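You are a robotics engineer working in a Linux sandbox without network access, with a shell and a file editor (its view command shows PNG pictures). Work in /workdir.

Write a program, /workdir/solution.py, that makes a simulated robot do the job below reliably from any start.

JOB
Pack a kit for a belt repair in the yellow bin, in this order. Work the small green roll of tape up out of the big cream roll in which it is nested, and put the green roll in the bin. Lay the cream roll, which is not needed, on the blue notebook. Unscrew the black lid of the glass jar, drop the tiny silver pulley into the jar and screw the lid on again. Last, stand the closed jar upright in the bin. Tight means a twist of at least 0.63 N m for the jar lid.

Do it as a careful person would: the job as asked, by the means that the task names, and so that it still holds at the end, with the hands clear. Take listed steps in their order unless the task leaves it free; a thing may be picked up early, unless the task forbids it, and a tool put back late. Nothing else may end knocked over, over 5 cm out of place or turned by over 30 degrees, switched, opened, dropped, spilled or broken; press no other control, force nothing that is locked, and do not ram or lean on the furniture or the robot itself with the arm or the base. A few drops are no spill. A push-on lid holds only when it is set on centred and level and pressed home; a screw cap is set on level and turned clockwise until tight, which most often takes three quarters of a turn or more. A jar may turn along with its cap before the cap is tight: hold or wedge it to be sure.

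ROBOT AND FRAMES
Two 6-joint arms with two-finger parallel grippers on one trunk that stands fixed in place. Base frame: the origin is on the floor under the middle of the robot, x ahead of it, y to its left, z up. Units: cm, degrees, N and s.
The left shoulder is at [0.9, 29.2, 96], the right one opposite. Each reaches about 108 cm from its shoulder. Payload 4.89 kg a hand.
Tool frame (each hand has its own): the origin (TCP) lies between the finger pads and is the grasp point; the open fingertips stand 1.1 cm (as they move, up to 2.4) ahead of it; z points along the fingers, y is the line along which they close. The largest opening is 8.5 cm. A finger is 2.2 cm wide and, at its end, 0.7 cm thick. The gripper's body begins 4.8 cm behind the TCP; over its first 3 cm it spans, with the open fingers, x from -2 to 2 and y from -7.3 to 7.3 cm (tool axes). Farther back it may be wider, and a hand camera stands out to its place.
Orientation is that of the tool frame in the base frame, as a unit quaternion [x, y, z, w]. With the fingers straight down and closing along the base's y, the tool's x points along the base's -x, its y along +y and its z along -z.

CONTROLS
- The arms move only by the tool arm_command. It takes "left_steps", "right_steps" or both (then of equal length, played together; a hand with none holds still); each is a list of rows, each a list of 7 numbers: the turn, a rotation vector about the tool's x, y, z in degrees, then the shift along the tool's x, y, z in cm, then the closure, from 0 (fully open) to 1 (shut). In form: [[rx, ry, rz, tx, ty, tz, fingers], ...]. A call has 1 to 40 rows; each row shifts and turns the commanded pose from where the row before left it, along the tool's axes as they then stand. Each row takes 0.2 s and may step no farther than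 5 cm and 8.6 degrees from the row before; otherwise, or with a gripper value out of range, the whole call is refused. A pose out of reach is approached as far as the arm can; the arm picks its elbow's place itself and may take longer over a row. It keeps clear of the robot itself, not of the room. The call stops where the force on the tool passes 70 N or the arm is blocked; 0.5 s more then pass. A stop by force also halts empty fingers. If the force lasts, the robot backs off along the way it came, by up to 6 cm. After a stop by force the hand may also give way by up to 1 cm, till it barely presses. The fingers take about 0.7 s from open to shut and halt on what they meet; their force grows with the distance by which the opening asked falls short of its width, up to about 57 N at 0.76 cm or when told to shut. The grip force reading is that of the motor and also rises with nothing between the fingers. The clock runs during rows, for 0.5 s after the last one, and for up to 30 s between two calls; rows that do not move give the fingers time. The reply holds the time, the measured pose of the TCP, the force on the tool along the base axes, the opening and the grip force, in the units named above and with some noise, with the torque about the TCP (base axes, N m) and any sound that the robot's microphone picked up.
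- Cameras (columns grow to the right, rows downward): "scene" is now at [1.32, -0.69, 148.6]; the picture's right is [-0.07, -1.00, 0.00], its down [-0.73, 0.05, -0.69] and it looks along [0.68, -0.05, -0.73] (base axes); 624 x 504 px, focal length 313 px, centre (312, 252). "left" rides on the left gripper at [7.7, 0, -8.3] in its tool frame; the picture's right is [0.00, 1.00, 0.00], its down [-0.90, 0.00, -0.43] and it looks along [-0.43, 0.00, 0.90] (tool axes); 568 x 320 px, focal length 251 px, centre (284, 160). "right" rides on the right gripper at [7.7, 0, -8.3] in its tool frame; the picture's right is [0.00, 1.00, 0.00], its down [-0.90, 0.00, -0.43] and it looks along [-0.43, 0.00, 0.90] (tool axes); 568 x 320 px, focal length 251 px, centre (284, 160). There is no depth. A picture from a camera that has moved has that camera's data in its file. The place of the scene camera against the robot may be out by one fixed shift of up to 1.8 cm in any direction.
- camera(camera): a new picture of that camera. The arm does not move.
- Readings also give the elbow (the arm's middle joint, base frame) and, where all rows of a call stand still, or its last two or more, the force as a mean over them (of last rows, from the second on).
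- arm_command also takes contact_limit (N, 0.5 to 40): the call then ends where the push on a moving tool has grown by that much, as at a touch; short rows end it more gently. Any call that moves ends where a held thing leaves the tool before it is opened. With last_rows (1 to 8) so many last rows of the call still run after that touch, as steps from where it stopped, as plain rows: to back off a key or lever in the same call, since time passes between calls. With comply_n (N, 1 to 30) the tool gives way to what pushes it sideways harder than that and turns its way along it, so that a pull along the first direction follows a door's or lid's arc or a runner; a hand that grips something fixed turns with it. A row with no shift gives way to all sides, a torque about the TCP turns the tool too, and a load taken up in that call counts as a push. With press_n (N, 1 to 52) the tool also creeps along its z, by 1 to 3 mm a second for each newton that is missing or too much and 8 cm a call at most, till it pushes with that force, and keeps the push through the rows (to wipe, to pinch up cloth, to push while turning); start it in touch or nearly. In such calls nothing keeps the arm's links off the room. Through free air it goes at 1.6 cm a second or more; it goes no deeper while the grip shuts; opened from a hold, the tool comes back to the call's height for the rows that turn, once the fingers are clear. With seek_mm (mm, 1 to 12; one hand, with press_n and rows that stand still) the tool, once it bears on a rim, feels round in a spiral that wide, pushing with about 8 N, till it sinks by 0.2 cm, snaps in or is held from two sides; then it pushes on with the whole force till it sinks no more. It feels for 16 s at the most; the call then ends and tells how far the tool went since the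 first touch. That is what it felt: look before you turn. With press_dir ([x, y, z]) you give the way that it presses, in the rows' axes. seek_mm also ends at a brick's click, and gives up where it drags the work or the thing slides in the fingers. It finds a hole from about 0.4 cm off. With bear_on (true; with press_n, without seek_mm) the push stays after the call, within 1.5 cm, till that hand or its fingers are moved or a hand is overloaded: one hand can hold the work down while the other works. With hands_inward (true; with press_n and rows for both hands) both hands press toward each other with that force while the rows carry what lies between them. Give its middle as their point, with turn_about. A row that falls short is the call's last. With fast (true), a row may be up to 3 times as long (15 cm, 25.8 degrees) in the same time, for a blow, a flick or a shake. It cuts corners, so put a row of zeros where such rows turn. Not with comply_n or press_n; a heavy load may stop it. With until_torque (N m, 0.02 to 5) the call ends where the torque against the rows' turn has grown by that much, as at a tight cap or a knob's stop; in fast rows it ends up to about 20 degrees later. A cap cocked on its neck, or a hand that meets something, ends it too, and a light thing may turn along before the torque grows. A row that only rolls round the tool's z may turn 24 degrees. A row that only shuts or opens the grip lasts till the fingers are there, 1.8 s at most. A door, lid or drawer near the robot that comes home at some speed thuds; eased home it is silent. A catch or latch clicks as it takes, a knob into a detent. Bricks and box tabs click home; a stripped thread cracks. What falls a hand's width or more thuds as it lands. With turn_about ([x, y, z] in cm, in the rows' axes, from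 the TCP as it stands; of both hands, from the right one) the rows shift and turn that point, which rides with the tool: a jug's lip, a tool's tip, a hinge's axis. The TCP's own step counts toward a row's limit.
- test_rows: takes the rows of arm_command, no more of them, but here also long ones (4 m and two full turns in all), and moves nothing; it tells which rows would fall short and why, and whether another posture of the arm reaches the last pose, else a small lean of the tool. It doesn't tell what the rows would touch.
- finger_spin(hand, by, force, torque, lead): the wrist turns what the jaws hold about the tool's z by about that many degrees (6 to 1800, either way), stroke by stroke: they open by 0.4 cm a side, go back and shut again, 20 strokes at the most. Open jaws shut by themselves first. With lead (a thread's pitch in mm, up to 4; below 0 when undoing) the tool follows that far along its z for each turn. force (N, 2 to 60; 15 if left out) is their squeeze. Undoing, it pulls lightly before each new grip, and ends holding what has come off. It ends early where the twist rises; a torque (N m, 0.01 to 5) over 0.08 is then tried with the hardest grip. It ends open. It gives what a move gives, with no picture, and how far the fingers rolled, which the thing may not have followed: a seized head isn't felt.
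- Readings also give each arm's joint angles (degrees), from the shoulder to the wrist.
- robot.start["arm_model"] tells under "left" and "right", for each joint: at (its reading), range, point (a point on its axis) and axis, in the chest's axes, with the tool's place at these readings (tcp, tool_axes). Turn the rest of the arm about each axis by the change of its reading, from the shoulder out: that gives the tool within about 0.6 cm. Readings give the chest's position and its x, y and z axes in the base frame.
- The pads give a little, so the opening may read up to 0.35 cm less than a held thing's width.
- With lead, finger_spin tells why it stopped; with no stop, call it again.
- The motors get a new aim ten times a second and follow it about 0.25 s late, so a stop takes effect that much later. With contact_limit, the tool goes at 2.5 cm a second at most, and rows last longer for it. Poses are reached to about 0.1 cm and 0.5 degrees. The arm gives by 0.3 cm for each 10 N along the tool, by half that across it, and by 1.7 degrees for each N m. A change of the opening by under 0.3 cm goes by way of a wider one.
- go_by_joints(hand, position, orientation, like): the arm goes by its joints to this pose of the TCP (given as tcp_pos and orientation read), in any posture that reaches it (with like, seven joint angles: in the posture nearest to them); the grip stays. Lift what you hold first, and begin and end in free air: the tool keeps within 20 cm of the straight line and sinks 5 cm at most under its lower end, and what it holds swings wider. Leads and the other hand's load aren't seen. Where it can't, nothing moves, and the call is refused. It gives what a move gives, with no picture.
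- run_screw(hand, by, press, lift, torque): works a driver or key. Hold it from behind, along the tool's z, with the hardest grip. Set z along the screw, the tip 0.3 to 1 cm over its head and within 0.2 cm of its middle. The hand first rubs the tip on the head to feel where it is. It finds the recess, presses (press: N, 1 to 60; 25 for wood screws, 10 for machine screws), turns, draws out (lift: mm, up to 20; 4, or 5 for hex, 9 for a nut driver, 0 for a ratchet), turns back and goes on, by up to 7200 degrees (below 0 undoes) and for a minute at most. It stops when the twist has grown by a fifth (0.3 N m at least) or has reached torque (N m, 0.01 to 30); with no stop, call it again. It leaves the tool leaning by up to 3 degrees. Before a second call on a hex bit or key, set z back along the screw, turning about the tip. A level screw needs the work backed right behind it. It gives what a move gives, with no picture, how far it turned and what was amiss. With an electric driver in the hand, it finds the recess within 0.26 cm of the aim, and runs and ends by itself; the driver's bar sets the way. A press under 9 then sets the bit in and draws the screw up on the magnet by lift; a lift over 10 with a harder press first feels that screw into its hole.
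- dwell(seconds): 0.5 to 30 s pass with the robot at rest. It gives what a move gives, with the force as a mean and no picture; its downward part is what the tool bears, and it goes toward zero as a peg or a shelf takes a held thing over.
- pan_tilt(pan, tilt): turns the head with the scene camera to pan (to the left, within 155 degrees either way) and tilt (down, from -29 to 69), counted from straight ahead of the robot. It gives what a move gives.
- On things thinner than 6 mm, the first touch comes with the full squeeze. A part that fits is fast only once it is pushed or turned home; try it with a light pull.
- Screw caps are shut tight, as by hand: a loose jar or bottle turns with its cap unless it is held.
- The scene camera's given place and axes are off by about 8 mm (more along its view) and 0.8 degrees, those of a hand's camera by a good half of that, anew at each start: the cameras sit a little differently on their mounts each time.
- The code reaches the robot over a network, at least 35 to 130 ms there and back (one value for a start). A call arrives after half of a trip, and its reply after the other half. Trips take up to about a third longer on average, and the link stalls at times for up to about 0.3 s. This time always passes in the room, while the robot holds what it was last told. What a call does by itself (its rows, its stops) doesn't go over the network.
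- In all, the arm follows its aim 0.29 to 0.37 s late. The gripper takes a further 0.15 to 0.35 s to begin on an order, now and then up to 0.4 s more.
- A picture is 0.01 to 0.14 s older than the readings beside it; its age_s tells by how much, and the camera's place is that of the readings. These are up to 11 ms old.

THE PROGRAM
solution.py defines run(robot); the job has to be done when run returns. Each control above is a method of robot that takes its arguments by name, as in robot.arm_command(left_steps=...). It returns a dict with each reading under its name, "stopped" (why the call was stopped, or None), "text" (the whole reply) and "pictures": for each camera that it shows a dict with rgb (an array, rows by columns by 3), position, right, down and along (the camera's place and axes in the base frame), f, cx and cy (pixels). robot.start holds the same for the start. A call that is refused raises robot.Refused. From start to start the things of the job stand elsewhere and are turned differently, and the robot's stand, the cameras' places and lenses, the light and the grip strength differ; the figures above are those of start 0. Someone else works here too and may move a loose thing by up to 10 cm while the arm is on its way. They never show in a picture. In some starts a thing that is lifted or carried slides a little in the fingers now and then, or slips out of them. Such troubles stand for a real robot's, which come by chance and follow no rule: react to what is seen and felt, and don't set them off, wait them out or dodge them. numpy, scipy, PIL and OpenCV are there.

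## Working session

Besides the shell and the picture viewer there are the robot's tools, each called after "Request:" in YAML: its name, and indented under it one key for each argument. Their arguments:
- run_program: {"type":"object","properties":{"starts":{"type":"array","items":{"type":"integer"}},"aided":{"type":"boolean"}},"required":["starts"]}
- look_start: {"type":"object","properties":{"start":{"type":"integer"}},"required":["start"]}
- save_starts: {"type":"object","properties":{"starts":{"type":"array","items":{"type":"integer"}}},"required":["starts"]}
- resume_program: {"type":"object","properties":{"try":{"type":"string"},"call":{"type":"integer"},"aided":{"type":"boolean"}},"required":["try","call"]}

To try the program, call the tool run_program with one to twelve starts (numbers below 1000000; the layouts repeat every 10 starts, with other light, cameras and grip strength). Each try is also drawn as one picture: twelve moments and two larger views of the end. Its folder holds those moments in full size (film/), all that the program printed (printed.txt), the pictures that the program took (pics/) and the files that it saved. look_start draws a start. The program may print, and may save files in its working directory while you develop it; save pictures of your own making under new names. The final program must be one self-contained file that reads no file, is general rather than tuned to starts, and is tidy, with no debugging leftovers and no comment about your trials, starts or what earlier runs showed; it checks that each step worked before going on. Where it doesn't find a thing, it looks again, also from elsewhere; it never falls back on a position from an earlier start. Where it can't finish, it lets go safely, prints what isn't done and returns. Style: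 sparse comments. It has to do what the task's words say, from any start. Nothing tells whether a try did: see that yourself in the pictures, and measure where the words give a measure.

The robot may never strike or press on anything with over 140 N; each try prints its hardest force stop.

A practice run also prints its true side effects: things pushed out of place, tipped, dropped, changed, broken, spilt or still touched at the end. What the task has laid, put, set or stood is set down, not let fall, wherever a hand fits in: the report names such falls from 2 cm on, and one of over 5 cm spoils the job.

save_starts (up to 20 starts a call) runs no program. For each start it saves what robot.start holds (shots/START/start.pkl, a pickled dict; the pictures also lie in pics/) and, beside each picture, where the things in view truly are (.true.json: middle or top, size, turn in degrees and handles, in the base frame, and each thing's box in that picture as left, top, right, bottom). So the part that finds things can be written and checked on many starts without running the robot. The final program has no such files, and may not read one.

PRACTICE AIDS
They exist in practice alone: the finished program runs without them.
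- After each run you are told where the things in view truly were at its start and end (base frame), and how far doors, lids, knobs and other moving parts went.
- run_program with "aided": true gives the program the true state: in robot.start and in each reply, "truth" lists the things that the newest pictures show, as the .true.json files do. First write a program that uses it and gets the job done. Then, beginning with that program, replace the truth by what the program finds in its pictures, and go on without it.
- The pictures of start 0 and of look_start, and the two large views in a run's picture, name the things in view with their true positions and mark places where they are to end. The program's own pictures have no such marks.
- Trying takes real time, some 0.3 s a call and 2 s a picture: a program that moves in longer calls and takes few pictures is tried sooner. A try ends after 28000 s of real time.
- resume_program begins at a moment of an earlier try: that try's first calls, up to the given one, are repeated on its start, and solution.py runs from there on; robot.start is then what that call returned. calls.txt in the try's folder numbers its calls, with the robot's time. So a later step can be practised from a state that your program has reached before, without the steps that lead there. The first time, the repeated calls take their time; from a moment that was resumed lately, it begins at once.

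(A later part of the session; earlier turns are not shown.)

```bash
cd /workdir && cat dev/p3.py
```

```text
class Block:
    """An upright box with rounded corners that stands on the mat."""

    def __init__(self, centre, top, half=(0, 0), angle=0.0, radius=0.0):
        self.centre, self.top, self.half, self.radius = point(centre, MAT), top, np.array(half), radius
        self.axes = turn([0, 0, angle])

    def gap(self, points):
        beyond = np.abs((points - self.centre) @ self.axes[:, :2]) - self.half
        return np.linalg.norm(beyond.clip(0), axis=-1) + beyond.max(-1).clip(max=0) - self.radius

    def corners(self, margin):
        feet = self.centre + lattice(*np.outer(self.half, (-1, 1)), (0,)) @ self.axes.T
        return np.vstack([cylinder(foot, self.radius + margin, self.top - MAT + margin) for foot in feet])


def boxes(centre, angle, rows):
    """Blocks from rows of (along, across, half length, half width, top) in a turned frame."""
    return [Block(centre + turn([0, 0, angle]) @ [u, v, 0], top, (a, b), angle) for u, v, a, b, top in rows]


def clearance(points, blocks):
    return np.min([np.maximum(block.gap(points), points[..., 2] - block.top).min(-1) for block in blocks], 0)


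def hand_points(opening):
    """Points on the outside of fingers, links, body and camera, in the tool frame."""
    half, tip, span = opening / 2, tip_ahead(opening), 6.4 + 0.9 * opening / OPEN
    profile = np.array([(1.1, half, tip), (1.1, half + 0.7, tip), (1.1, half + 1.15, tip - 0.6),
                        (1.1, half + 1.15, tip - 3), (1.5, half + 2.8, tip - 4.5), (2, span, -5.5), (2, span, -7.8)])
    profile = np.vstack([profile, (profile[3:-1] + profile[4:]) / 2])
    parts = [profile * [x, y, 1] for x in (-1, 0, 1) for y in (-1, 1)]
    parts += [circle(UP * z, radius, np.arange(0.0, 360, 30)) for z, radius in ((-7.8, 3.8), (-11, 3.8), (-19, 5))]
    return np.vstack(parts + [lattice((6.8, 7.9, 9, 10), (-1.4, 0, 1.4), (-8.55,))])


class Link:
    def __init__(self, robot):
        self.robot, self.readings = robot, robot.start

    def call(self, name, **arguments):
        """Runs a control and tells why it was stopped, if it was."""
        try:
            self.readings = getattr(self.robot, name)(**arguments)
        except self.robot.Refused as refusal:
            raise Trouble(f"{name} was refused: {refusal}") from refusal
        return self.readings["stopped"]

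    def picture(self, camera):
        return self.robot.camera(camera=camera)["pictures"][camera]


class Arm:
    def __init__(self, link, side):
        self.link, self.side, self.sign = link, side, 1 if side == "left" else -1
        self.base = np.add(link.readings["arm_model"][side]["point"][0], link.readings["chest position"])
        self.upright_joints = self.read("joint angles")
        self.mount, self.closure, self.loose = np.zeros(6), 0.0, OPEN
        self.load, self.foot_at, self.parked = None, None, False

    def read(self, name):
        return np.array(self.link.readings[f"{self.side}_{name}"], float)

    @property
    def place(self):
        return self.read("tcp_pos")

    @property
    def axes(self):
        return Rotation.from_quat(self.read("orientation")).as_matrix()

    @property
    def opening(self):
        return float(self.read("opening"))

    @property
    def pose(self):
        """The yaw is counted on through half turns, as the last joint has it."""
        axes, joints = self.axes, self.read("joint angles")
        wound = self.sign * (joints[6] - joints[0])
        lean = np.degrees(np.arctan2(axes[2, 0], -axes[2, 2]))
        return Pose(self.place, wound + wrap(bearing(axes[:, 1]) - 90 - wound), lean)

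    def posture(self, places, axes):
        """Wrist point, direction of the arm's plane and distance from shoulder to forearm's end."""
        wrist = places - WRIST * axes[:, 2]
        azimuth = bearing(wrist - self.base) + self.sign * np.degrees(
            np.arcsin(13.3 / np.maximum(distance(wrist, self.base), 14)))
        outward = np.cross(axes[:, 2], heading(azimuth + 90))
        end = wrist - 10 * outward / np.linalg.norm(outward, axis=-1, keepdims=True) - self.base
        return wrist, azimuth, np.hypot((end * heading(azimuth)).sum(-1), end[..., 2])

    def route(self, goal, step):
        """Poses from here to the goal, with gentle ends; the wrist keeps to a straight line."""
        start = self.pose
        swing = wrap(goal.yaw - start.yaw) if start.lean > 45 else goal.yaw - start.yaw
        first, last = attitude(start.yaw, start.lean), attitude(goal.yaw, goal.lean)
        rest = rotation_vector(first.T @ self.axes)
        angle = np.hypot(swing, goal.lean - start.lean) + np.linalg.norm(rest)
        sweep = WRIST * np.radians(abs(swing)) * np.sin(np.radians(max(abs(start.lean), abs(goal.lean))))
        count = max((np.linalg.norm(goal.place - start.place) + 2 * sweep) / step, angle / 8)
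        weights = np.array([0.4] + [1] * int(count) + [0.6, 0.3, 0.12, 0.05])
        poses = []
        for u in weights.cumsum() / weights.sum():
            yaw, lean = start.yaw + swing * u, start.lean + (goal.lean - start.lean) * u
            bow = attitude(yaw, lean)[:, 2] - (1 - u) * first[:, 2] - u * last[:, 2]
            place = start.place + (goal.place - start.place) * u + WRIST * bow * [1, 1, 0]
            poses.append((Pose(place, yaw, lean), attitude(yaw, lean) @ turn(rest * (1 - u))))
        return poses

    def play(self, rows, **options):
        for k in range(0, len(rows), 40):
            steps = [[*map(float, row), self.closure] for row in rows[k:k + 40]]
            stopped = self.link.call("arm_command", **{f"{self.side}_steps": steps}, **options)
            if stopped:
                return stopped
        return None

    def try_move(self, goal, step=4.0, **options):
        rows, place, axes = [], self.place, self.axes
        for pose, turned in self.route(goal, step):
            rows.append([*rotation_vector(axes.T @ turned), *(axes.T @ (pose.place - place))])
            place, axes = pose.place, turned
        return self.play(rows, **options)

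    def move(self, goal, step=4.0, **options):
        stopped = self.try_move(goal, step, **options)
        if self.load and not self.holds():
            raise Trouble(f"the {self.load} left the fingers")
        if stopped or np.linalg.norm(self.place - goal.place) > 1.5:
            raise Trouble(f"the {self.side} hand was stopped: {stopped}")

    def rise(self, z, step=4.0):
        if z > self.place[2] + 0.3:
            self.move(self.pose._replace(place=point(self.place, z)), step)

    def settle(self, goal):
        for _ in range(3):
            if distance(self.place, goal.place) > 0.08:
                self.move(goal._replace(place=goal.place + 0.3 * (self.place - goal.place)), 1.0)

    def feel_to(self, goal, limit=6):
        self.move(goal, 1.0, contact_limit=limit)

    def touch_down(self, goal):
        """Lowers what is held till it bears; tells how far above the goal that was."""
        if self.place[2] > goal.place[2] + 1.3:
            stopped = self.try_move(lifted(goal, 1.0), 1.0, contact_limit=5)
        else:
            stopped = None
        stopped = stopped or self.try_move(lifted(goal, -0.9), 0.12, contact_limit=4)
        if not self.holds():
            raise Trouble(f"the {self.load} left the fingers")
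        if not stopped:
            raise Trouble(f"nothing bears the {self.load}")
        return self.place[2] - goal.place[2]

    def fingers(self, opening):
        self.closure = float(np.clip(1 - opening / OPEN, 0, 1))
        self.play([[0] * 6])

    def holds(self):
        grip = GRIPS[self.load]
        return grip.widths[0] < self.opening < grip.widths[1]

    def let_go(self):
        self.load = None
        self.fingers(self.loose)

    def load_points(self):
        """The held thing's outside in the tool frame."""
        if not self.load:
            return np.zeros((0, 3))
        name = GRIPS[self.load].thing
        return self.foot_at + cylinder(np.zeros(3), RADIUS[name], HEIGHT[name]) @ self.axes

    def swing(self, goal, like):
        """Changes the arm's posture on the way to the goal."""
        orientation = Rotation.from_matrix(attitude(goal.yaw, goal.lean)).as_quat()
        stopped = self.link.call("go_by_joints", hand=self.side, position=goal.place.tolist(),
                                 orientation=orientation.tolist(), like=list(map(float, like)))
        if stopped:
            raise Trouble(f"the {self.side} arm was stopped: {stopped}")
```

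```bash
cd /workdir && cat dev/p4.py
```

```text
class Workplace:
    """What is known of the worktop and the things on it, and plans that keep clear of them."""

    def __init__(self, top):
        self.top = top
        self.at, self.angle = {}, {}
        self.lid_on, self.holder = True, None

    def outline(self, name):
        if name in RADIUS:
            return Block(self.at[name], self.at[name][2] + HEIGHT[name], radius=RADIUS[name])
        return Block(self.at[name], MAT + HEIGHT[name], BIN_HALF if name == "bin" else BOOK_HALF, self.angle[name])

    def lies_on(self, name, place):
        return name in self.at and self.outline(name).gap(place) < 0

    def ground(self, place):
        if self.lies_on("bin", place):
            return MAT + BIN_FLOOR
        return MAT + HEIGHT["notebook"] * self.lies_on("notebook", place)

    def holder_blocks(self):
        if self.holder is None:
            return []
        return boxes(self.holder.place, self.holder.yaw + 180, [
            (-3.3, 5.8, 4.6, 1.5, 104.3), (-3.3, -5.8, 4.6, 1.5, 104.3), (-19, 0, 11.2, 4.6, 113), (-32, -11, 15, 18, 135)])

    def blocks(self, *skip):
        (a, b), rim, (deep, wide) = BIN_HALF, MAT + HEIGHT["bin"], TOP_SIZE / 2
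        blocks = [self.outline(name) for name in self.at if name not in ("bin", *skip)] + self.holder_blocks()
        blocks += boxes(point(self.top.mean(0), MAT), 0, [(deep + 12, 0, 9.5, 99, 300)] + [
            row for s in (-1, 1) for row in ((s * deep, 0, 1, wide, MAT + 1.5), (0, s * wide, deep, 1, MAT + 1.5))])
        if "bin" in self.at:
            blocks += boxes(self.at["bin"], self.angle["bin"], [
                (a - 0.65, 0, 0.65, b, rim), (0.35 - a, 0, 0.35, b, MAT + BIN_LIP)] + [
                row for s in (-1, 1) for row in ((0, s * (b - 0.3), a, 0.3, rim), (0.35 - a, s * (b - 0.7), 0.35, 0.7, rim))])
        return blocks

    def find(self, name, views, near=None):
        """The middle of a thing's underside, searched all over the mat or close to a place; else None."""
        if name in ("bin", "notebook"):
            hidden = [self.outline("cream").corners(0.3)] if name == "notebook" and "cream" in self.at else []
            model = ("yellow", bin_faces()) if name == "bin" else ("blue", notebook_faces())
            guess = point(self.at[name], self.angle[name]) if name in self.at else None
            fit = find_solid([view.without(hidden) for view in views], self.top, *model, guess)
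            if fit:
                self.angle[name] = fit[1]
            return fit and fit[0]
        if near is not None:
            return self.find_round(name, views, around(near, 1.5), near[2], True)
        area = self.top + [[RADIUS[name] + 0.5], [-RADIUS[name] - 0.5]]
        foot = self.find_round(name, views, area, MAT, False)
        if foot is None and name == "jar" and "bin" in self.at:
            foot = self.find_round(name, views, around(self.at["bin"], 9), MAT + BIN_FLOOR, False)
        if foot is not None and self.ground(foot) != foot[2]:
            foot = self.find_round(name, views, around(foot, 2), self.ground(foot), False)
        return foot

    def find_round(self, name, views, area, ground, close):
        z = ground + HEIGHT[name]
        if name == "green":
            centre = find_ring(views, area, "green", z, GREEN_CORE, RADIUS[name], step=0.05 if close else 0.15)
        elif name == "cream":
            centre = find_ring(views, area, "pale", z, CREAM_CORE, RADIUS[name])
        elif name == "pulley":
            others = [self.outline(other) for other in self.at if other != name] + self.holder_blocks()[:3]
            views = [view.without(block.corners(0.5) for block in others) for view in views]
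            centre = find_ring(views, area, "shiny", z - 0.7, 0, RADIUS[name], least=0.35, step=0.1)
        else:
            mouth = name == "jar" and not self.lid_on
            z, radius = (ground + MOUTH_H, MOUTH_R) if mouth else (z, RADIUS["lid"])
            centre = point(area.mean(0), z) if close else find_outline(views, area, z, radius, smooth=not mouth)
            centre = None if centre is None else refine_circle(views, centre, radius, least=0.5 if close else 0.4)
        return None if centre is None else point(centre, ground)

    def note(self, name, views, near=None):
        foot = self.find(name, views, near)
        if foot is not None:
            self.at[name] = foot
        return foot is not None

    def plan(self, arms, spots, offsets, body, blocks, merit=0.0, yaws=range(0, 360, 10)):
        """The best arm, pose and offset that bring a point of the tool onto one of the spots; offsets pair
        that point with a lean."""
        best, spots = (-np.inf, None), np.atleast_2d(spots)
        for yaw, (offset, lean) in itertools.product(yaws, offsets):
            axes = attitude(yaw, lean)
            places = spots - axes @ offset
            room = clearance(places[:, None] + body @ axes.T, blocks)
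            for arm in arms:
                wrist, azimuth, stretch = arm.posture(places, axes)
                lifted_stretch = arm.posture(np.maximum(places, [-999, -999, CLEAR]), axes)[2]
                twist = wrap(yaw - azimuth)
                score = (room.clip(max=2) + merit - 0.15 * (lifted_stretch - 74).clip(0) - 0.002 * np.abs(twist)
                         - 0.02 * abs(lean) - 0.04 * (-arm.sign * wrist[:, 1]).clip(0) - 0.6 * arm.parked)
                allowed = (room > 0.35) & (lifted_stretch < 80.5) & (np.abs(twist) < 160)
                allowed &= inside(wrist, self.top + [[-12, 2.5], [-4, -2.5]])
                k = np.where(allowed, score, -np.inf).argmax()
                if allowed[k] and score[k] > best[0]:
                    best = score[k], (arm, Pose(places[k], azimuth[k] + twist[k], lean), offset)
        return best[1]

    def plan_grip(self, arms, kind, foot=None):
        grip = GRIPS[kind]
        offsets = []
        for lean, aside in itertools.product(grip.leans, {-grip.aside, grip.aside}):
            slant = np.sin(np.radians(lean))
            offsets.append((attitude(0, lean).T @ [-1.7 * slant, aside, -grip.height - 1.1 * abs(slant)], lean))
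        blocks = self.blocks(grip.thing, *["cream"] * (kind == "core"))
        return self.plan(arms, self.at[grip.thing] if foot is None else foot, offsets, hand_points(grip.opening), blocks)

    def plan_load(self, arm, spots, merit=0.0, skip=(), yaws=range(0, 360, 10)):
        grip = GRIPS[arm.load]
        body = np.vstack([hand_points(max(grip.opening, arm.opening)), arm.load_points()])
        plan = self.plan([arm], spots, [(arm.foot_at, arm.held_lean)], body, self.blocks(grip.thing, *skip), merit, yaws)
        if plan is None:
            raise Trouble(f"no way to put down the {grip.thing}")
        return plan[1]

    def free_spots(self, name, near):
        spots = grid(self.top + [[RADIUS[name] + 2.5], [-RADIUS[name] - 2.5]], 1.5, MAT).reshape(-1, 3)
        blocks = [self.outline(other) for other in self.at if other != name] + self.holder_blocks()
        room = np.min([block.gap(spots) for block in blocks], 0) - RADIUS[name]
        open_air = np.min([block.gap(spots) for block in blocks if block.top > MAT + 5], 0, initial=11)
        merit = np.where(room > 0.8, room.clip(max=3) + 0.3 * open_air - 0.12 * distance(spots, near), -99)
        best = np.argsort(-merit)[:40]
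        return spots[best], merit[best]

    def plan_hold(self, right, left):
        """Where the jar should stand, and from which direction the right hand should take hold of it."""
        jar, (front, side) = self.at["jar"], self.top[0]
        spots = grid(np.array([[front + 6.5, side + 20], [front + 16, self.top[1][1] - 6]]), 1.5, MAT).reshape(-1, 3)
        spots = np.vstack([jar, spots]) if self.lid_on else jar[None]
        holder, self.holder = self.holder, None
        blocks = [block for block in self.blocks("jar") if block.top != MAT + 1.5]
        self.holder = holder
        shift = distance(spots, jar)
        merit = -0.03 * shift - (shift > 0) - 0.3 * (right.posture(spots + UP * 18, attitude(0))[2] - 76).clip(0)
        standing = np.min([self.outline(name).gap(spots) for name in self.at if name != "jar"], 0) - RADIUS["jar"]
        merit += np.where(shift > 0, np.where(standing > 1.5, standing.clip(max=5), -99), standing.clip(max=5)) / 2
        best = -50, None
        for direction in (20, 30, 40, 50, 60):
            axes, places = attitude(direction - 180, HOLD_LEAN), spots + UP * (HOLD_Z - MAT)
            wrist, azimuth, _ = right.posture(places, axes)
            body = np.vstack([hand_points(OPEN) - UP * back for back in (0, 3.5, 7)])
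            room = clearance(places[:, None] + body @ axes.T, blocks)
            forearm = (wrist + UP * 10)[:, None] + heading(azimuth - 90)[:, None] * np.arange(0, 21, 4)[:, None]
            room = np.minimum(room, clearance(forearm, blocks) - 6)
            score = merit + room.clip(max=2.5) - 0.02 * abs(direction - 35) - 0.15 * (24 - wrist[:, 0]).clip(0)
            if "pulley" in self.at:
                u, v, _ = ((self.at["pulley"] - spots) @ turn([0, 0, direction])).T
                score -= 1.5 * (((u < 7) & (np.abs(v) < 10.5)) | ((u < -8) & (v < 12)))
            score = np.where((room > 0.6) & (wrist[:, 0] < front - 4), score, -99)
            if score.max() > best[0]:
                best = score.max(), (spots[score.argmax()], direction)
        return best[1]


class Job:
    def __init__(self, robot):
        self.link = Link(robot)
        self.arms = self.left, self.right = Arm(self.link, "left"), Arm(self.link, "right")
        self.work, self.sideways = None, False

    # Looking

    def look(self, arm):
        view = View(self.link.picture(arm.side), arm.mount, arm.opening)
        bodies = [other.place + other.load_points() @ other.axes.T for other in self.arms if other.load]
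        bodies += [other.place + hand_points(other.opening) @ other.axes.T
                   for other in self.arms if other.load and other is not arm]
        return view.without(bodies)

    def look_down(self, arms, target, height=36, leans=(12, 22), yaws=range(0, 360, 30)):
        spots = grid(around(target, 18), 3, MAT + height).reshape(-1, 3)
        offsets = [(CAMERA_AT, lean) for lean in leans]
        plan = self.work.plan(arms, spots, offsets, hand_points(OPEN)[::4], self.work.blocks(),
                              -0.25 * distance(spots, target), yaws)
        if plan is None:
            raise Trouble("no place to look from")
        self.travel(*plan[:2])
        return self.look(plan[0])

    def free_arms(self):
        return [self.left] if self.sideways else list(self.arms)

    def locate(self, name, arms=None):
        """Finds a thing from above, where it was last seen or else anywhere, and notes what lies round it."""
        work, middle = self.work, self.work.top.mean(0)
        targets = [work.at[name]] * 2 if name in work.at else []
        targets += [point(middle + [x, y], MAT) for x, y in ((-8, 18), (10, 18), (10, 0), (-8, 0), (-8, -18), (10, -18))]
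        for k, target in enumerate(targets):
            yaws = range(0, 360, 30) if k != 1 else (90, 120, 240, 270)
            views = [self.look_down(arms if arms and k < 2 else self.free_arms(), target, yaws=yaws)]
            for other in ("bin", "notebook", "cream", "jar"):
                if other != name and not (other == "jar" and not work.lid_on):
                    self.glance(other, views)
            before = work.at.get(name, target)
            if work.note(name, views):
                if distance(before, work.at[name]) > 6:
                    work.note(name, [self.look_down(self.free_arms(), work.at[name])])
                return work.at[name]
        raise Trouble(f"the {name} is not in sight")

    def glance(self, name, views):
        """Renews a thing's place if it has clearly moved and these views show it whole."""
        work = self.work
        known = work.at.get(name), work.angle.get(name)
        if work.note(name, views) and known[0] is not None:
            corners = work.outline(name).corners(0)[None]
            shown = max(view.sample(corners, view.seen)[0].mean() for view in views)
            if shown < 0.75 or distance(known[0], work.at[name]) < 1.5:
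                work.at[name], work.angle[name] = known

    def watch(self, name, arm):
        """Looks at a target past what the arm carries, with both cameras; tells how far it has moved."""
        other = self.left if arm is self.right else self.right
        self.park(other, self.work.at[name])
        views, before = [self.look(arm), self.look(other)], self.work.at[name]
        if not self.work.note(name, views):
            raise Trouble(f"the {name} is not in sight")
        return distance(before, self.work.at[name])

    def survey(self):
        pictures = self.link.readings["pictures"]
        views = [View(pictures["scene"])] + [View(pictures[arm.side], opening=arm.opening) for arm in self.arms]
        for pan, tilt in ((0, 40), (20, 45), (-20, 45), (0, 55), (None, None)):
            top = find_worktop(views)
            if top is not None:
                break
            if pan is None:
                raise Trouble("the worktop is not in sight")
            self.link.call("pan_tilt", pan=pan, tilt=tilt)
            views = [View(self.link.picture("scene"))] + [self.look(arm) for arm in self.arms]
        self.work = Workplace(top)
        self.work.note("cream", views)

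    def calibrate(self, arm):
        """Sees the cream roll from five sides to learn how the hand's camera really sits."""
        work = self.work
        cream = work.at["cream"] if "cream" in work.at else self.locate("cream")
        azimuth = bearing(cream - arm.base)
        views, centres = [], []
        for twist, lean, height in ((-70, 12, 28), (-135, 25, 38), (-135, 8, 28), (70, 25, 29), (135, 12, 38)):
            views.append(self.look_down([arm], cream, height, [lean], [azimuth + twist]))
            if not work.note("cream", views[-1:]):
                del work.at["cream"]
                raise Trouble("the cream roll is not where it was")
            centres.append(work.at["cream"] + UP * HEIGHT["cream"])
        mount = fit_mount(views, centres)
        if mount is None:
            raise Trouble(f"the {arm.side} camera's views disagree")
        arm.mount = mount

    def take_stock(self):
        work, middle = self.work, self.work.top.mean(0)
        views = [self.look_down([arm], point(middle + [x, 14 * arm.sign], MAT), 40, yaws=(-20, 0, 20))
                 for arm, x in ((self.left, -12), (self.left, 6), (self.right, -10), (self.right, 6))]
        work.top = find_worktop(views) if find_worktop(views) is not None else work.top
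        for name in ("bin", "notebook", "cream", "green", "jar", "pulley"):
            if not work.note(name, views):
                self.locate(name)

    # Moving

    def gate(self, arm, pose):
        """The same pose, moved in front of the worktop, clear of what stands beside it."""
        wrist = pose.place - WRIST * attitude(pose.yaw, pose.lean)[:, 2]
        lane = np.clip(wrist[1], self.work.top[0][1] + 3, self.work.top[1][1] - 3)
        return pose._replace(place=pose.place + [0, lane - wrist[1], 0])

    def parking(self, arm, target=None):
        wrist = arm.base + [22, -5 * arm.sign, 64]
        yaw = bearing((point(self.work.top.mean(0), MAT) if target is None else target) - wrist)
        return Pose(wrist + WRIST * attitude(yaw, -10)[:, 2], yaw, -10)

    def park(self, arm, target=None):
        if arm.parked and target is None:
            return
        goal = self.parking(arm, target)
        if not arm.parked:
            arm.rise(CLEAR)
            arm.move(self.gate(arm, goal))
        arm.move(goal)
        arm.parked = True

    def travel(self, arm, goal):
        """Moves an empty hand over everything to a pose at least as high."""
        for other in self.free_arms():
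            if other is not arm:
                self.park(other)
        if arm.parked:
            arm.parked = False
            arm.move(self.gate(arm, arm.pose))
        arm.rise(CLEAR + 4 * self.sideways)
        arm.move(goal._replace(place=np.maximum(goal.place, [-999, -999, CLEAR + 4 * self.sideways])))

    def carry(self, arm, goal, least=1.2):
        """Brings the load over the goal, no higher on the way than it has to be."""
        blocks = self.work.blocks(GRIPS[arm.load].thing)
        body = np.vstack([hand_points(arm.opening), arm.load_points()])
        route, heights = arm.route(goal._replace(place=point(goal.place, arm.place[2])), 1.5), []
        for pose, axes in route:
            points = point(pose.place, 0) + body @ axes.T
            tops = [np.where(block.gap(points) < 1.5, block.top, MAT) for block in blocks if block.top < 120]
            heights.append((np.max(tops, 0) + least - points[:, 2]).max())
        heights = np.maximum(heights, goal.place[2] + least)
        split = max(np.argmax(heights > heights.max() - 3) - 1, 0)
        for first, last in ((0, split), (split, len(route))) if split > 5 else ((0, len(route)),):
            arm.rise(heights[first:last].max(), 2.5)
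            end = route[last - 1][0]
            arm.move(end._replace(place=point(end.place, max(arm.place[2], heights[first:last].max()))), 2.5)

    def reach_for(self, kind, arms):
        """Brings a hand round a thing, after a last look at it from just above."""
        work, grip = self.work, GRIPS[kind]
        for _ in range(3):
            plan = work.plan_grip(arms, kind)
            if plan is None:
                raise Trouble(f"no way to take the {grip.thing}")
            arm, pose, offset = plan
            self.travel(arm, lifted(pose, 7))
            before = work.at[grip.thing]
            if work.note(grip.thing, [self.look(arm)], before):
                break
            if distance(before, self.locate(grip.thing, [arm])) < 0.3:
                self.travel(arm, lifted(pose, 7))
                break
        else:
            raise Trouble(f"the {grip.thing} keeps moving")
        pose = pose._replace(place=pose.place + work.at[grip.thing] - before)
        arm.loose, arm.foot_at, arm.held_lean = grip.opening, offset, pose.lean
        if grip.opening < OPEN:
            arm.fingers(grip.opening)
        arm.feel_to(lifted(pose, 2.5))
        arm.settle(lifted(pose, 2.5))
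        arm.move(pose, 0.3, contact_limit=6)
        return arm

    def take(self, kind, arms):
        arm = self.reach_for(kind, arms)
        arm.fingers(GRIPS[kind].squeeze)
        arm.load = kind
        if not arm.holds():
            raise Trouble(f"the fingers missed the {GRIPS[kind].thing}")
        del self.work.at[GRIPS[kind].thing]
        return arm

    def set_down(self, arm, goal):
        name = GRIPS[arm.load].thing
        if arm.touch_down(goal) > 1.2:
            raise Trouble(f"something is under the {name}")
        foot = arm.place + arm.axes @ arm.foot_at
        self.work.at[name] = point(foot, self.work.ground(foot))
        self.withdraw(arm)

    def withdraw(self, arm):
        arm.let_go()
        arm.rise(max(CLEAR, arm.place[2] + 3), 2.5)
        if arm.loose < OPEN:
            arm.loose = OPEN
            arm.fingers(OPEN)

    def put_aside(self, arm, near):
        goal = self.work.plan_load(arm, *self.work.free_spots(GRIPS[arm.load].thing, near), yaws=range(0, 360, 20))
        self.carry(arm, goal)
        self.set_down(arm, goal)

    def deliver(self, arm, target, aim):
        """Carries the load to the bin or the notebook and sets it down where that is by then."""
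        for _ in range(3):
            self.carry(arm, aim())
            if self.watch(target, arm) < 1.5:
                goal = aim(yaws=[arm.pose.yaw + d for d in (-4, -2, 0, 2, 4)])
                self.carry(arm, goal)
                return self.set_down(arm, goal)
        raise Trouble(f"the {target} keeps moving")

    def put_in_bin(self, arm, lengthwise):
        work = self.work

        def aim(yaws=None):
            places = lattice(lengthwise, np.arange(-2, 2.1, 0.5), (BIN_FLOOR,))
            spots = work.at["bin"] + places @ turn([0, 0, work.angle["bin"]]).T
            merit = 0.15 * np.abs(places[:, 0]) * (arm.load == "green") - 0.1 * np.abs(places[:, 1])
            return work.plan_load(arm, spots, merit, yaws=yaws or work.angle["bin"] + np.arange(0, 360, 30))

        self.deliver(arm, "bin", aim)

    def hold_jar(self):
        work, left, right = self.work, self.left, self.right
        self.locate("jar", [left])
        plan = work.plan_hold(right, left)
        if plan is None:
            raise Trouble("no way to hold the jar")
        spot, direction = plan
        if distance(spot, work.at["jar"]) > 0:
            arm = self.take("jar", self.arms)
            goal = work.plan_load(arm, spot)
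            self.carry(arm, goal)
            self.set_down(arm, goal)
        self.park(left)
        self.park(right)
        back = -7.5 * heading(direction)
        pose = Pose(point(work.at["jar"] + back, HOLD_Z), direction - 180, HOLD_LEAN)
        right.parked, self.sideways = False, True
        right.swing(lifted(pose, 26), SIDEWAYS_JOINTS)
        right.move(lifted(pose, 12))
        before = work.at["jar"]
        if distance(before, self.locate("jar", [left])) > 1.5:
            raise Trouble("the jar has been moved")
        work.note("jar", [self.look_down([left], work.at["jar"] - [5, 0, 0], 29, [5], (-20, 0, 20))], work.at["jar"])
        pose = pose._replace(place=point(work.at["jar"], HOLD_Z))
        work.holder = pose
        for share in (1, 0.75):
            right.feel_to(pose._replace(place=pose.place + share * back))
        right.settle(pose._replace(place=pose.place + 0.75 * back))
        right.move(pose, 0.4, contact_limit=4)
        right.fingers(0)
        if not 7.4 < right.opening < 8.15:
            raise Trouble("the fingers missed the jar")
        self.holding = True

    def release_jar(self):
        if not self.sideways:
            return
        right, self.holding = self.right, False
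        self.park(self.left)
        right.fingers(OPEN)
        if right.place[2] < HOLD_Z + 3:
            right.move(right.pose._replace(place=right.place + 7.5 * heading(right.pose.yaw)), 1.5)
        right.rise(HOLD_Z + 26)
        right.swing(self.parking(right), right.upright_joints)
        right.parked, self.sideways, self.work.holder = True, False, None

    holding = False

    # The steps of the job

    def pack_green(self):
        work = self.work
        green = self.locate("green", [self.right])
        if distance(green, work.at["cream"]) < 4 or not work.plan_grip([self.right], "green"):
            arm = self.take("core", self.arms)
            self.put_aside(arm, point(work.top.mean(0) - [10, 0], MAT))
            if distance(self.locate("green", [self.right]), work.at["cream"]) < 4:
                raise Trouble("the green roll is still nested")
        self.put_in_bin(self.take("green", [self.right]), (-7, -6.5, -6, -5.5, 5.5, 6))
        self.check_in_bin("green")

    def check_in_bin(self, name):
        work = self.work
        views = [self.look_down([self.right], work.at["bin"])]
        if not (work.note("bin", views) and work.note(name, views) and work.lies_on("bin", work.at[name])):
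            raise Trouble(f"the {name} is not seen in the bin")

    def lay_cream(self):
        work = self.work
        self.locate("cream")
        arms = [arm for arm in self.arms if work.plan_grip([arm], "cream", work.at["notebook"] + 3 * UP)]
        arm = self.take("cream", arms)

        def aim(yaws=range(0, 360, 10)):
            return work.plan_load(arm, work.at["notebook"] + UP * HEIGHT["notebook"], skip=["notebook"], yaws=yaws)

        self.deliver(arm, "notebook", aim)
        views = [self.look_down([arm], work.at["cream"])]
        if work.note("cream", views):
            points = circle(point(work.at["cream"], MAT + HEIGHT["notebook"]), np.array([[1.5], [2.2], [2.9]]))
            if plan_view(views, "blue", points)[0].mean() > 0.6:
                return
        raise Trouble("the cream roll does not lie on the notebook")

    def open_jar(self):
        work, left = self.work, self.left
        if not work.lid_on:
            return self.locate("lid", [left])
        if not self.holding:
            self.release_jar()
            self.hold_jar()
        self.reach_for("jar", [left])
        for _ in range(3):
            stopped = self.link.call("finger_spin", hand="left", by=-720, force=45, torque=2.5, lead=-3)
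            if stopped:
                break
        if "come off" not in (stopped or ""):
            raise Trouble(f"the lid has not come off: {stopped}")
        left.fingers(0)
        left.load, left.foot_at = "lid", left.axes.T @ (-UP * GRIPS["lid"].height)
        work.lid_on = False
        left.rise(left.place[2] + 2, 1.0)
        self.put_aside(left, work.at["jar"])

    def drop_pulley(self):
        work = self.work
        if not work.plan_grip(self.free_arms(), "pulley"):
            self.release_jar()
        self.locate("pulley")
        arm = self.take("pulley", self.free_arms())
        goal = work.plan_load(arm, point(work.at["jar"], MAT + MOUTH_H - 3), skip=["jar"])
        self.carry(arm, goal)
        self.look(arm)
        arm.feel_to(goal, 4)
        arm.loose = 2.3
        self.withdraw(arm)
        self.look_down([arm], work.at["jar"], 30)

    def close_jar(self):
        work, left = self.work, self.left
        if not self.holding:
            self.release_jar()
            self.hold_jar()
        self.locate("lid", [left])
        self.take("lid", [left])
        goal = work.plan_load(left, point(work.at["jar"], LID_SEAT), skip=["jar"])
        self.carry(left, goal)
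        self.look(left)
        left.settle(goal._replace(place=point(goal.place, left.place[2])))
        left.touch_down(goal)
        left.load, work.lid_on = None, True
        self.link.call("finger_spin", hand="left", by=720, force=45, torque=0.9, lead=3)
        left.fingers(0)
        left.play([[0, 0, 1.5, 0, 0, 0]] * 20, until_torque=0.9)
        self.withdraw(left)
        self.look(self.right)

    def pack_jar(self):
        self.release_jar()
        self.locate("jar", [self.right])
        self.put_in_bin(self.take("jar", [self.right]), np.arange(-6, 6.1, 1))
        self.check_in_bin("jar")

    def recover(self):
        """Sets down what is still held and lifts the hands clear."""
        for arm in self.free_arms():
            if arm.load and arm.holds():
                self.put_aside(arm, arm.place)
            elif not arm.parked:
                if arm.load:
                    self.work.at[GRIPS[arm.load].thing] = point(arm.place, MAT)
                self.withdraw(arm)

    def attempt(self, step, tries=4):
        for left in reversed(range(tries)):
            try:
                return step()
            except Trouble as trouble:
                print(f"Trouble: {trouble}")
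                if self.work:
                    self.recover()
                if not left:
                    raise


def run(robot):
    job = Job(robot)
    steps = [("find the worktop", job.survey),
             ("check the right camera", lambda: job.calibrate(job.right)),
             ("check the left camera", lambda: job.calibrate(job.left)),
             ("find the things", job.take_stock),
             ("put the green roll in the bin", job.pack_green),
             ("lay the cream roll on the notebook", job.lay_cream),
             ("unscrew the lid", job.open_jar),
             ("drop the pulley into the jar", job.drop_pulley),
             ("screw the lid on", job.close_jar),
             ("stand the jar in the bin", job.pack_jar)]
    try:
        while steps:
            job.attempt(steps[0][1])
            del steps[0]
    except Trouble:
        print("Not done: " + "; ".join(name for name, _ in steps))
    if job.work:
        job.release_jar()
        for arm in job.arms:
            job.park(arm)
```

```bash
cd /workdir && cat dev/dbg.py dev/sh.py dev/build.sh
```

```text
# ---- development logging
import pickle as _pk, sys as _sys, traceback as _tb
np.set_printoptions(precision=2, suppress=True, linewidth=200)
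_log = open('log.txt', 'w'); _T = {}; _N = [0]; _shots = []
_NAMES = dict(green='insulating tape', cream='masking tape', jar='wash jar', lid='jar lid', pulley='belt pulley', bin='parts bin', notebook='notebook')
def _say(*a): print(*a, file=_log, flush=True)
def _where(): return '>'.join(f.name for f in _tb.extract_stack()[:-2] if f.filename.endswith('solution.py') and f.name not in ('run', 'attempt', '<lambda>', 'play', 'try_move', '<listcomp>'))
_call = Link.call
def _c(self, name, **k):
    _N[0] += 1
    try: r = _call(self, name, **k)
    except Trouble as e: _say(_N[0], _where(), 'REFUSED', e); raise
    R = self.readings; s = k.get('hand') or ('left' if 'left_steps' in k else 'right')
    _T.update({t['name']: t for t in R.get('truth', [])})
    extra = {q: v for q, v in R.items() if q not in self.robot.start and 'allow' not in q and 'mean' not in q and q != 'truth'}
    _say(_N[0], '%.0fs' % R['clock'], _where(), s[0], np.array(R[s + '_tcp_pos']), 'F', R[s + '_ft_force'], 'T', R[s + '_wrist_torque'], 'w', R[s + '_opening'], 'g', R[s + '_finger_force'], r or '', extra or '', R['text'][:600] if name == 'finger_spin' else '')
    return r
Link.call = _c
def _p(self, camera):
    _N[0] += 1; r = self.robot.camera(camera=camera); _T.update({t['name']: t for t in r.get('truth', [])})
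    _say(_N[0], _where(), 'PIC', camera); return r['pictures'][camera]
Link.picture = _p
_look = Job.look
def _l(self, arm):
    v = _look(self, arm)
    _shots.append(dict(n=_N[0], side=arm.side, where=_where(), mount=arm.mount, opening=arm.opening, T=dict(_T), at=dict(self.work.at) if self.work else {}, angle=dict(self.work.angle) if self.work else {}, load=arm.load, foot_at=arm.foot_at, place=arm.place, axes=arm.axes, top=self.work and self.work.top))
    _pk.dump(_shots, open('shots.pkl', 'wb')); return v
Job.look = _l
_find = Workplace.find
def _f(self, name, views, near=None):
    r = _find(self, name, views, near); t = _T.get(_NAMES[name])
    _say('      find', name, 'near' if near is not None else '', r, '' if r is None or not t else 'err %s%s' % (r[:2] - t['centre'][:2], ' !!!' if distance(r, np.array(t['centre'])) > 1 else ''), t['centre'] if t and r is None else '')
    return r
Workplace.find = _f
_init = Trouble.__init__
def _ti(self, *a): _init(self, *a); _say('TROUBLE', *a)
Trouble.__init__ = _ti
# usage: sh.py run pattern [max] [scale] [cols] [mask]  -> montage of the program's pictures whose call path matches
exec(open('/workdir/dev/p1.py').read()+open('/workdir/dev/p2.py').read()+open('/workdir/dev/p3.py').read()+open('/workdir/dev/p4.py').read())
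import pickle, glob, json, sys, re
from PIL import Image
np.set_printoptions(precision=2, suppress=True, linewidth=200)
def loadpic(f):
    p={k:(np.array(v) if isinstance(v,list) else v) for k,v in json.load(open(f[:-3]+'json')).items()}; p['rgb']=np.array(Image.open(f).convert('RGB')); return p
def shots(run):
    d=glob.glob(f'/workdir/runs/{run}')[-1]; S=pickle.load(open(d+'/shots.pkl','rb'))
    F=[f for f in sorted(glob.glob(d+'/pics/*.png')) if '/000_' not in f and 'scene' not in f]
    for s,f in zip(S,F): s['file']=f
    return S
def view(s): return View(loadpic(s['file']),s['mount'],s['opening'])
def montage(ims,cols,scale=1):
    ims=[cv2.resize(i,None,fx=scale,fy=scale,interpolation=cv2.INTER_AREA if scale<1 else cv2.INTER_CUBIC) for i in ims]
    ims+=[0*ims[0]]*(-len(ims)%cols)
    Image.fromarray(np.vstack([np.hstack(ims[k:k+cols]) for k in range(0,len(ims),cols)])).save('/workdir/v/m.png')
if __name__=='__main__':
    a=sys.argv+[None]*5; ims=[]
    for run in a[1].split(','):
        for s in [s for s in shots(run) if re.search(a[2],'%d %s'%(s['n'],s['where']))][:int(a[3] or 6)]:
            im=(255*(loadpic(s['file'])['rgb']/255.)**.75).astype(np.uint8)
            cv2.putText(im,'%s %d %s'%(run[-3:],s['n'],s['where'][:-8][-50:]),(3,12),0,.4,(255,255,0)); ims.append(im)
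    montage(ims,int(a[5] or 3),float(a[4] or 1))
#!/bin/sh
cd /workdir/dev
if [ "$1" = final ]; then cat p1.py p2.py p3.py p4.py > ../solution.py; else cat p1.py p2.py p3.py p4.py dbg.py > ../solution.py; fi
python3 -m py_compile ../solution.py && rm -rf ../__pycache__ && wc -l ../solution.py
```

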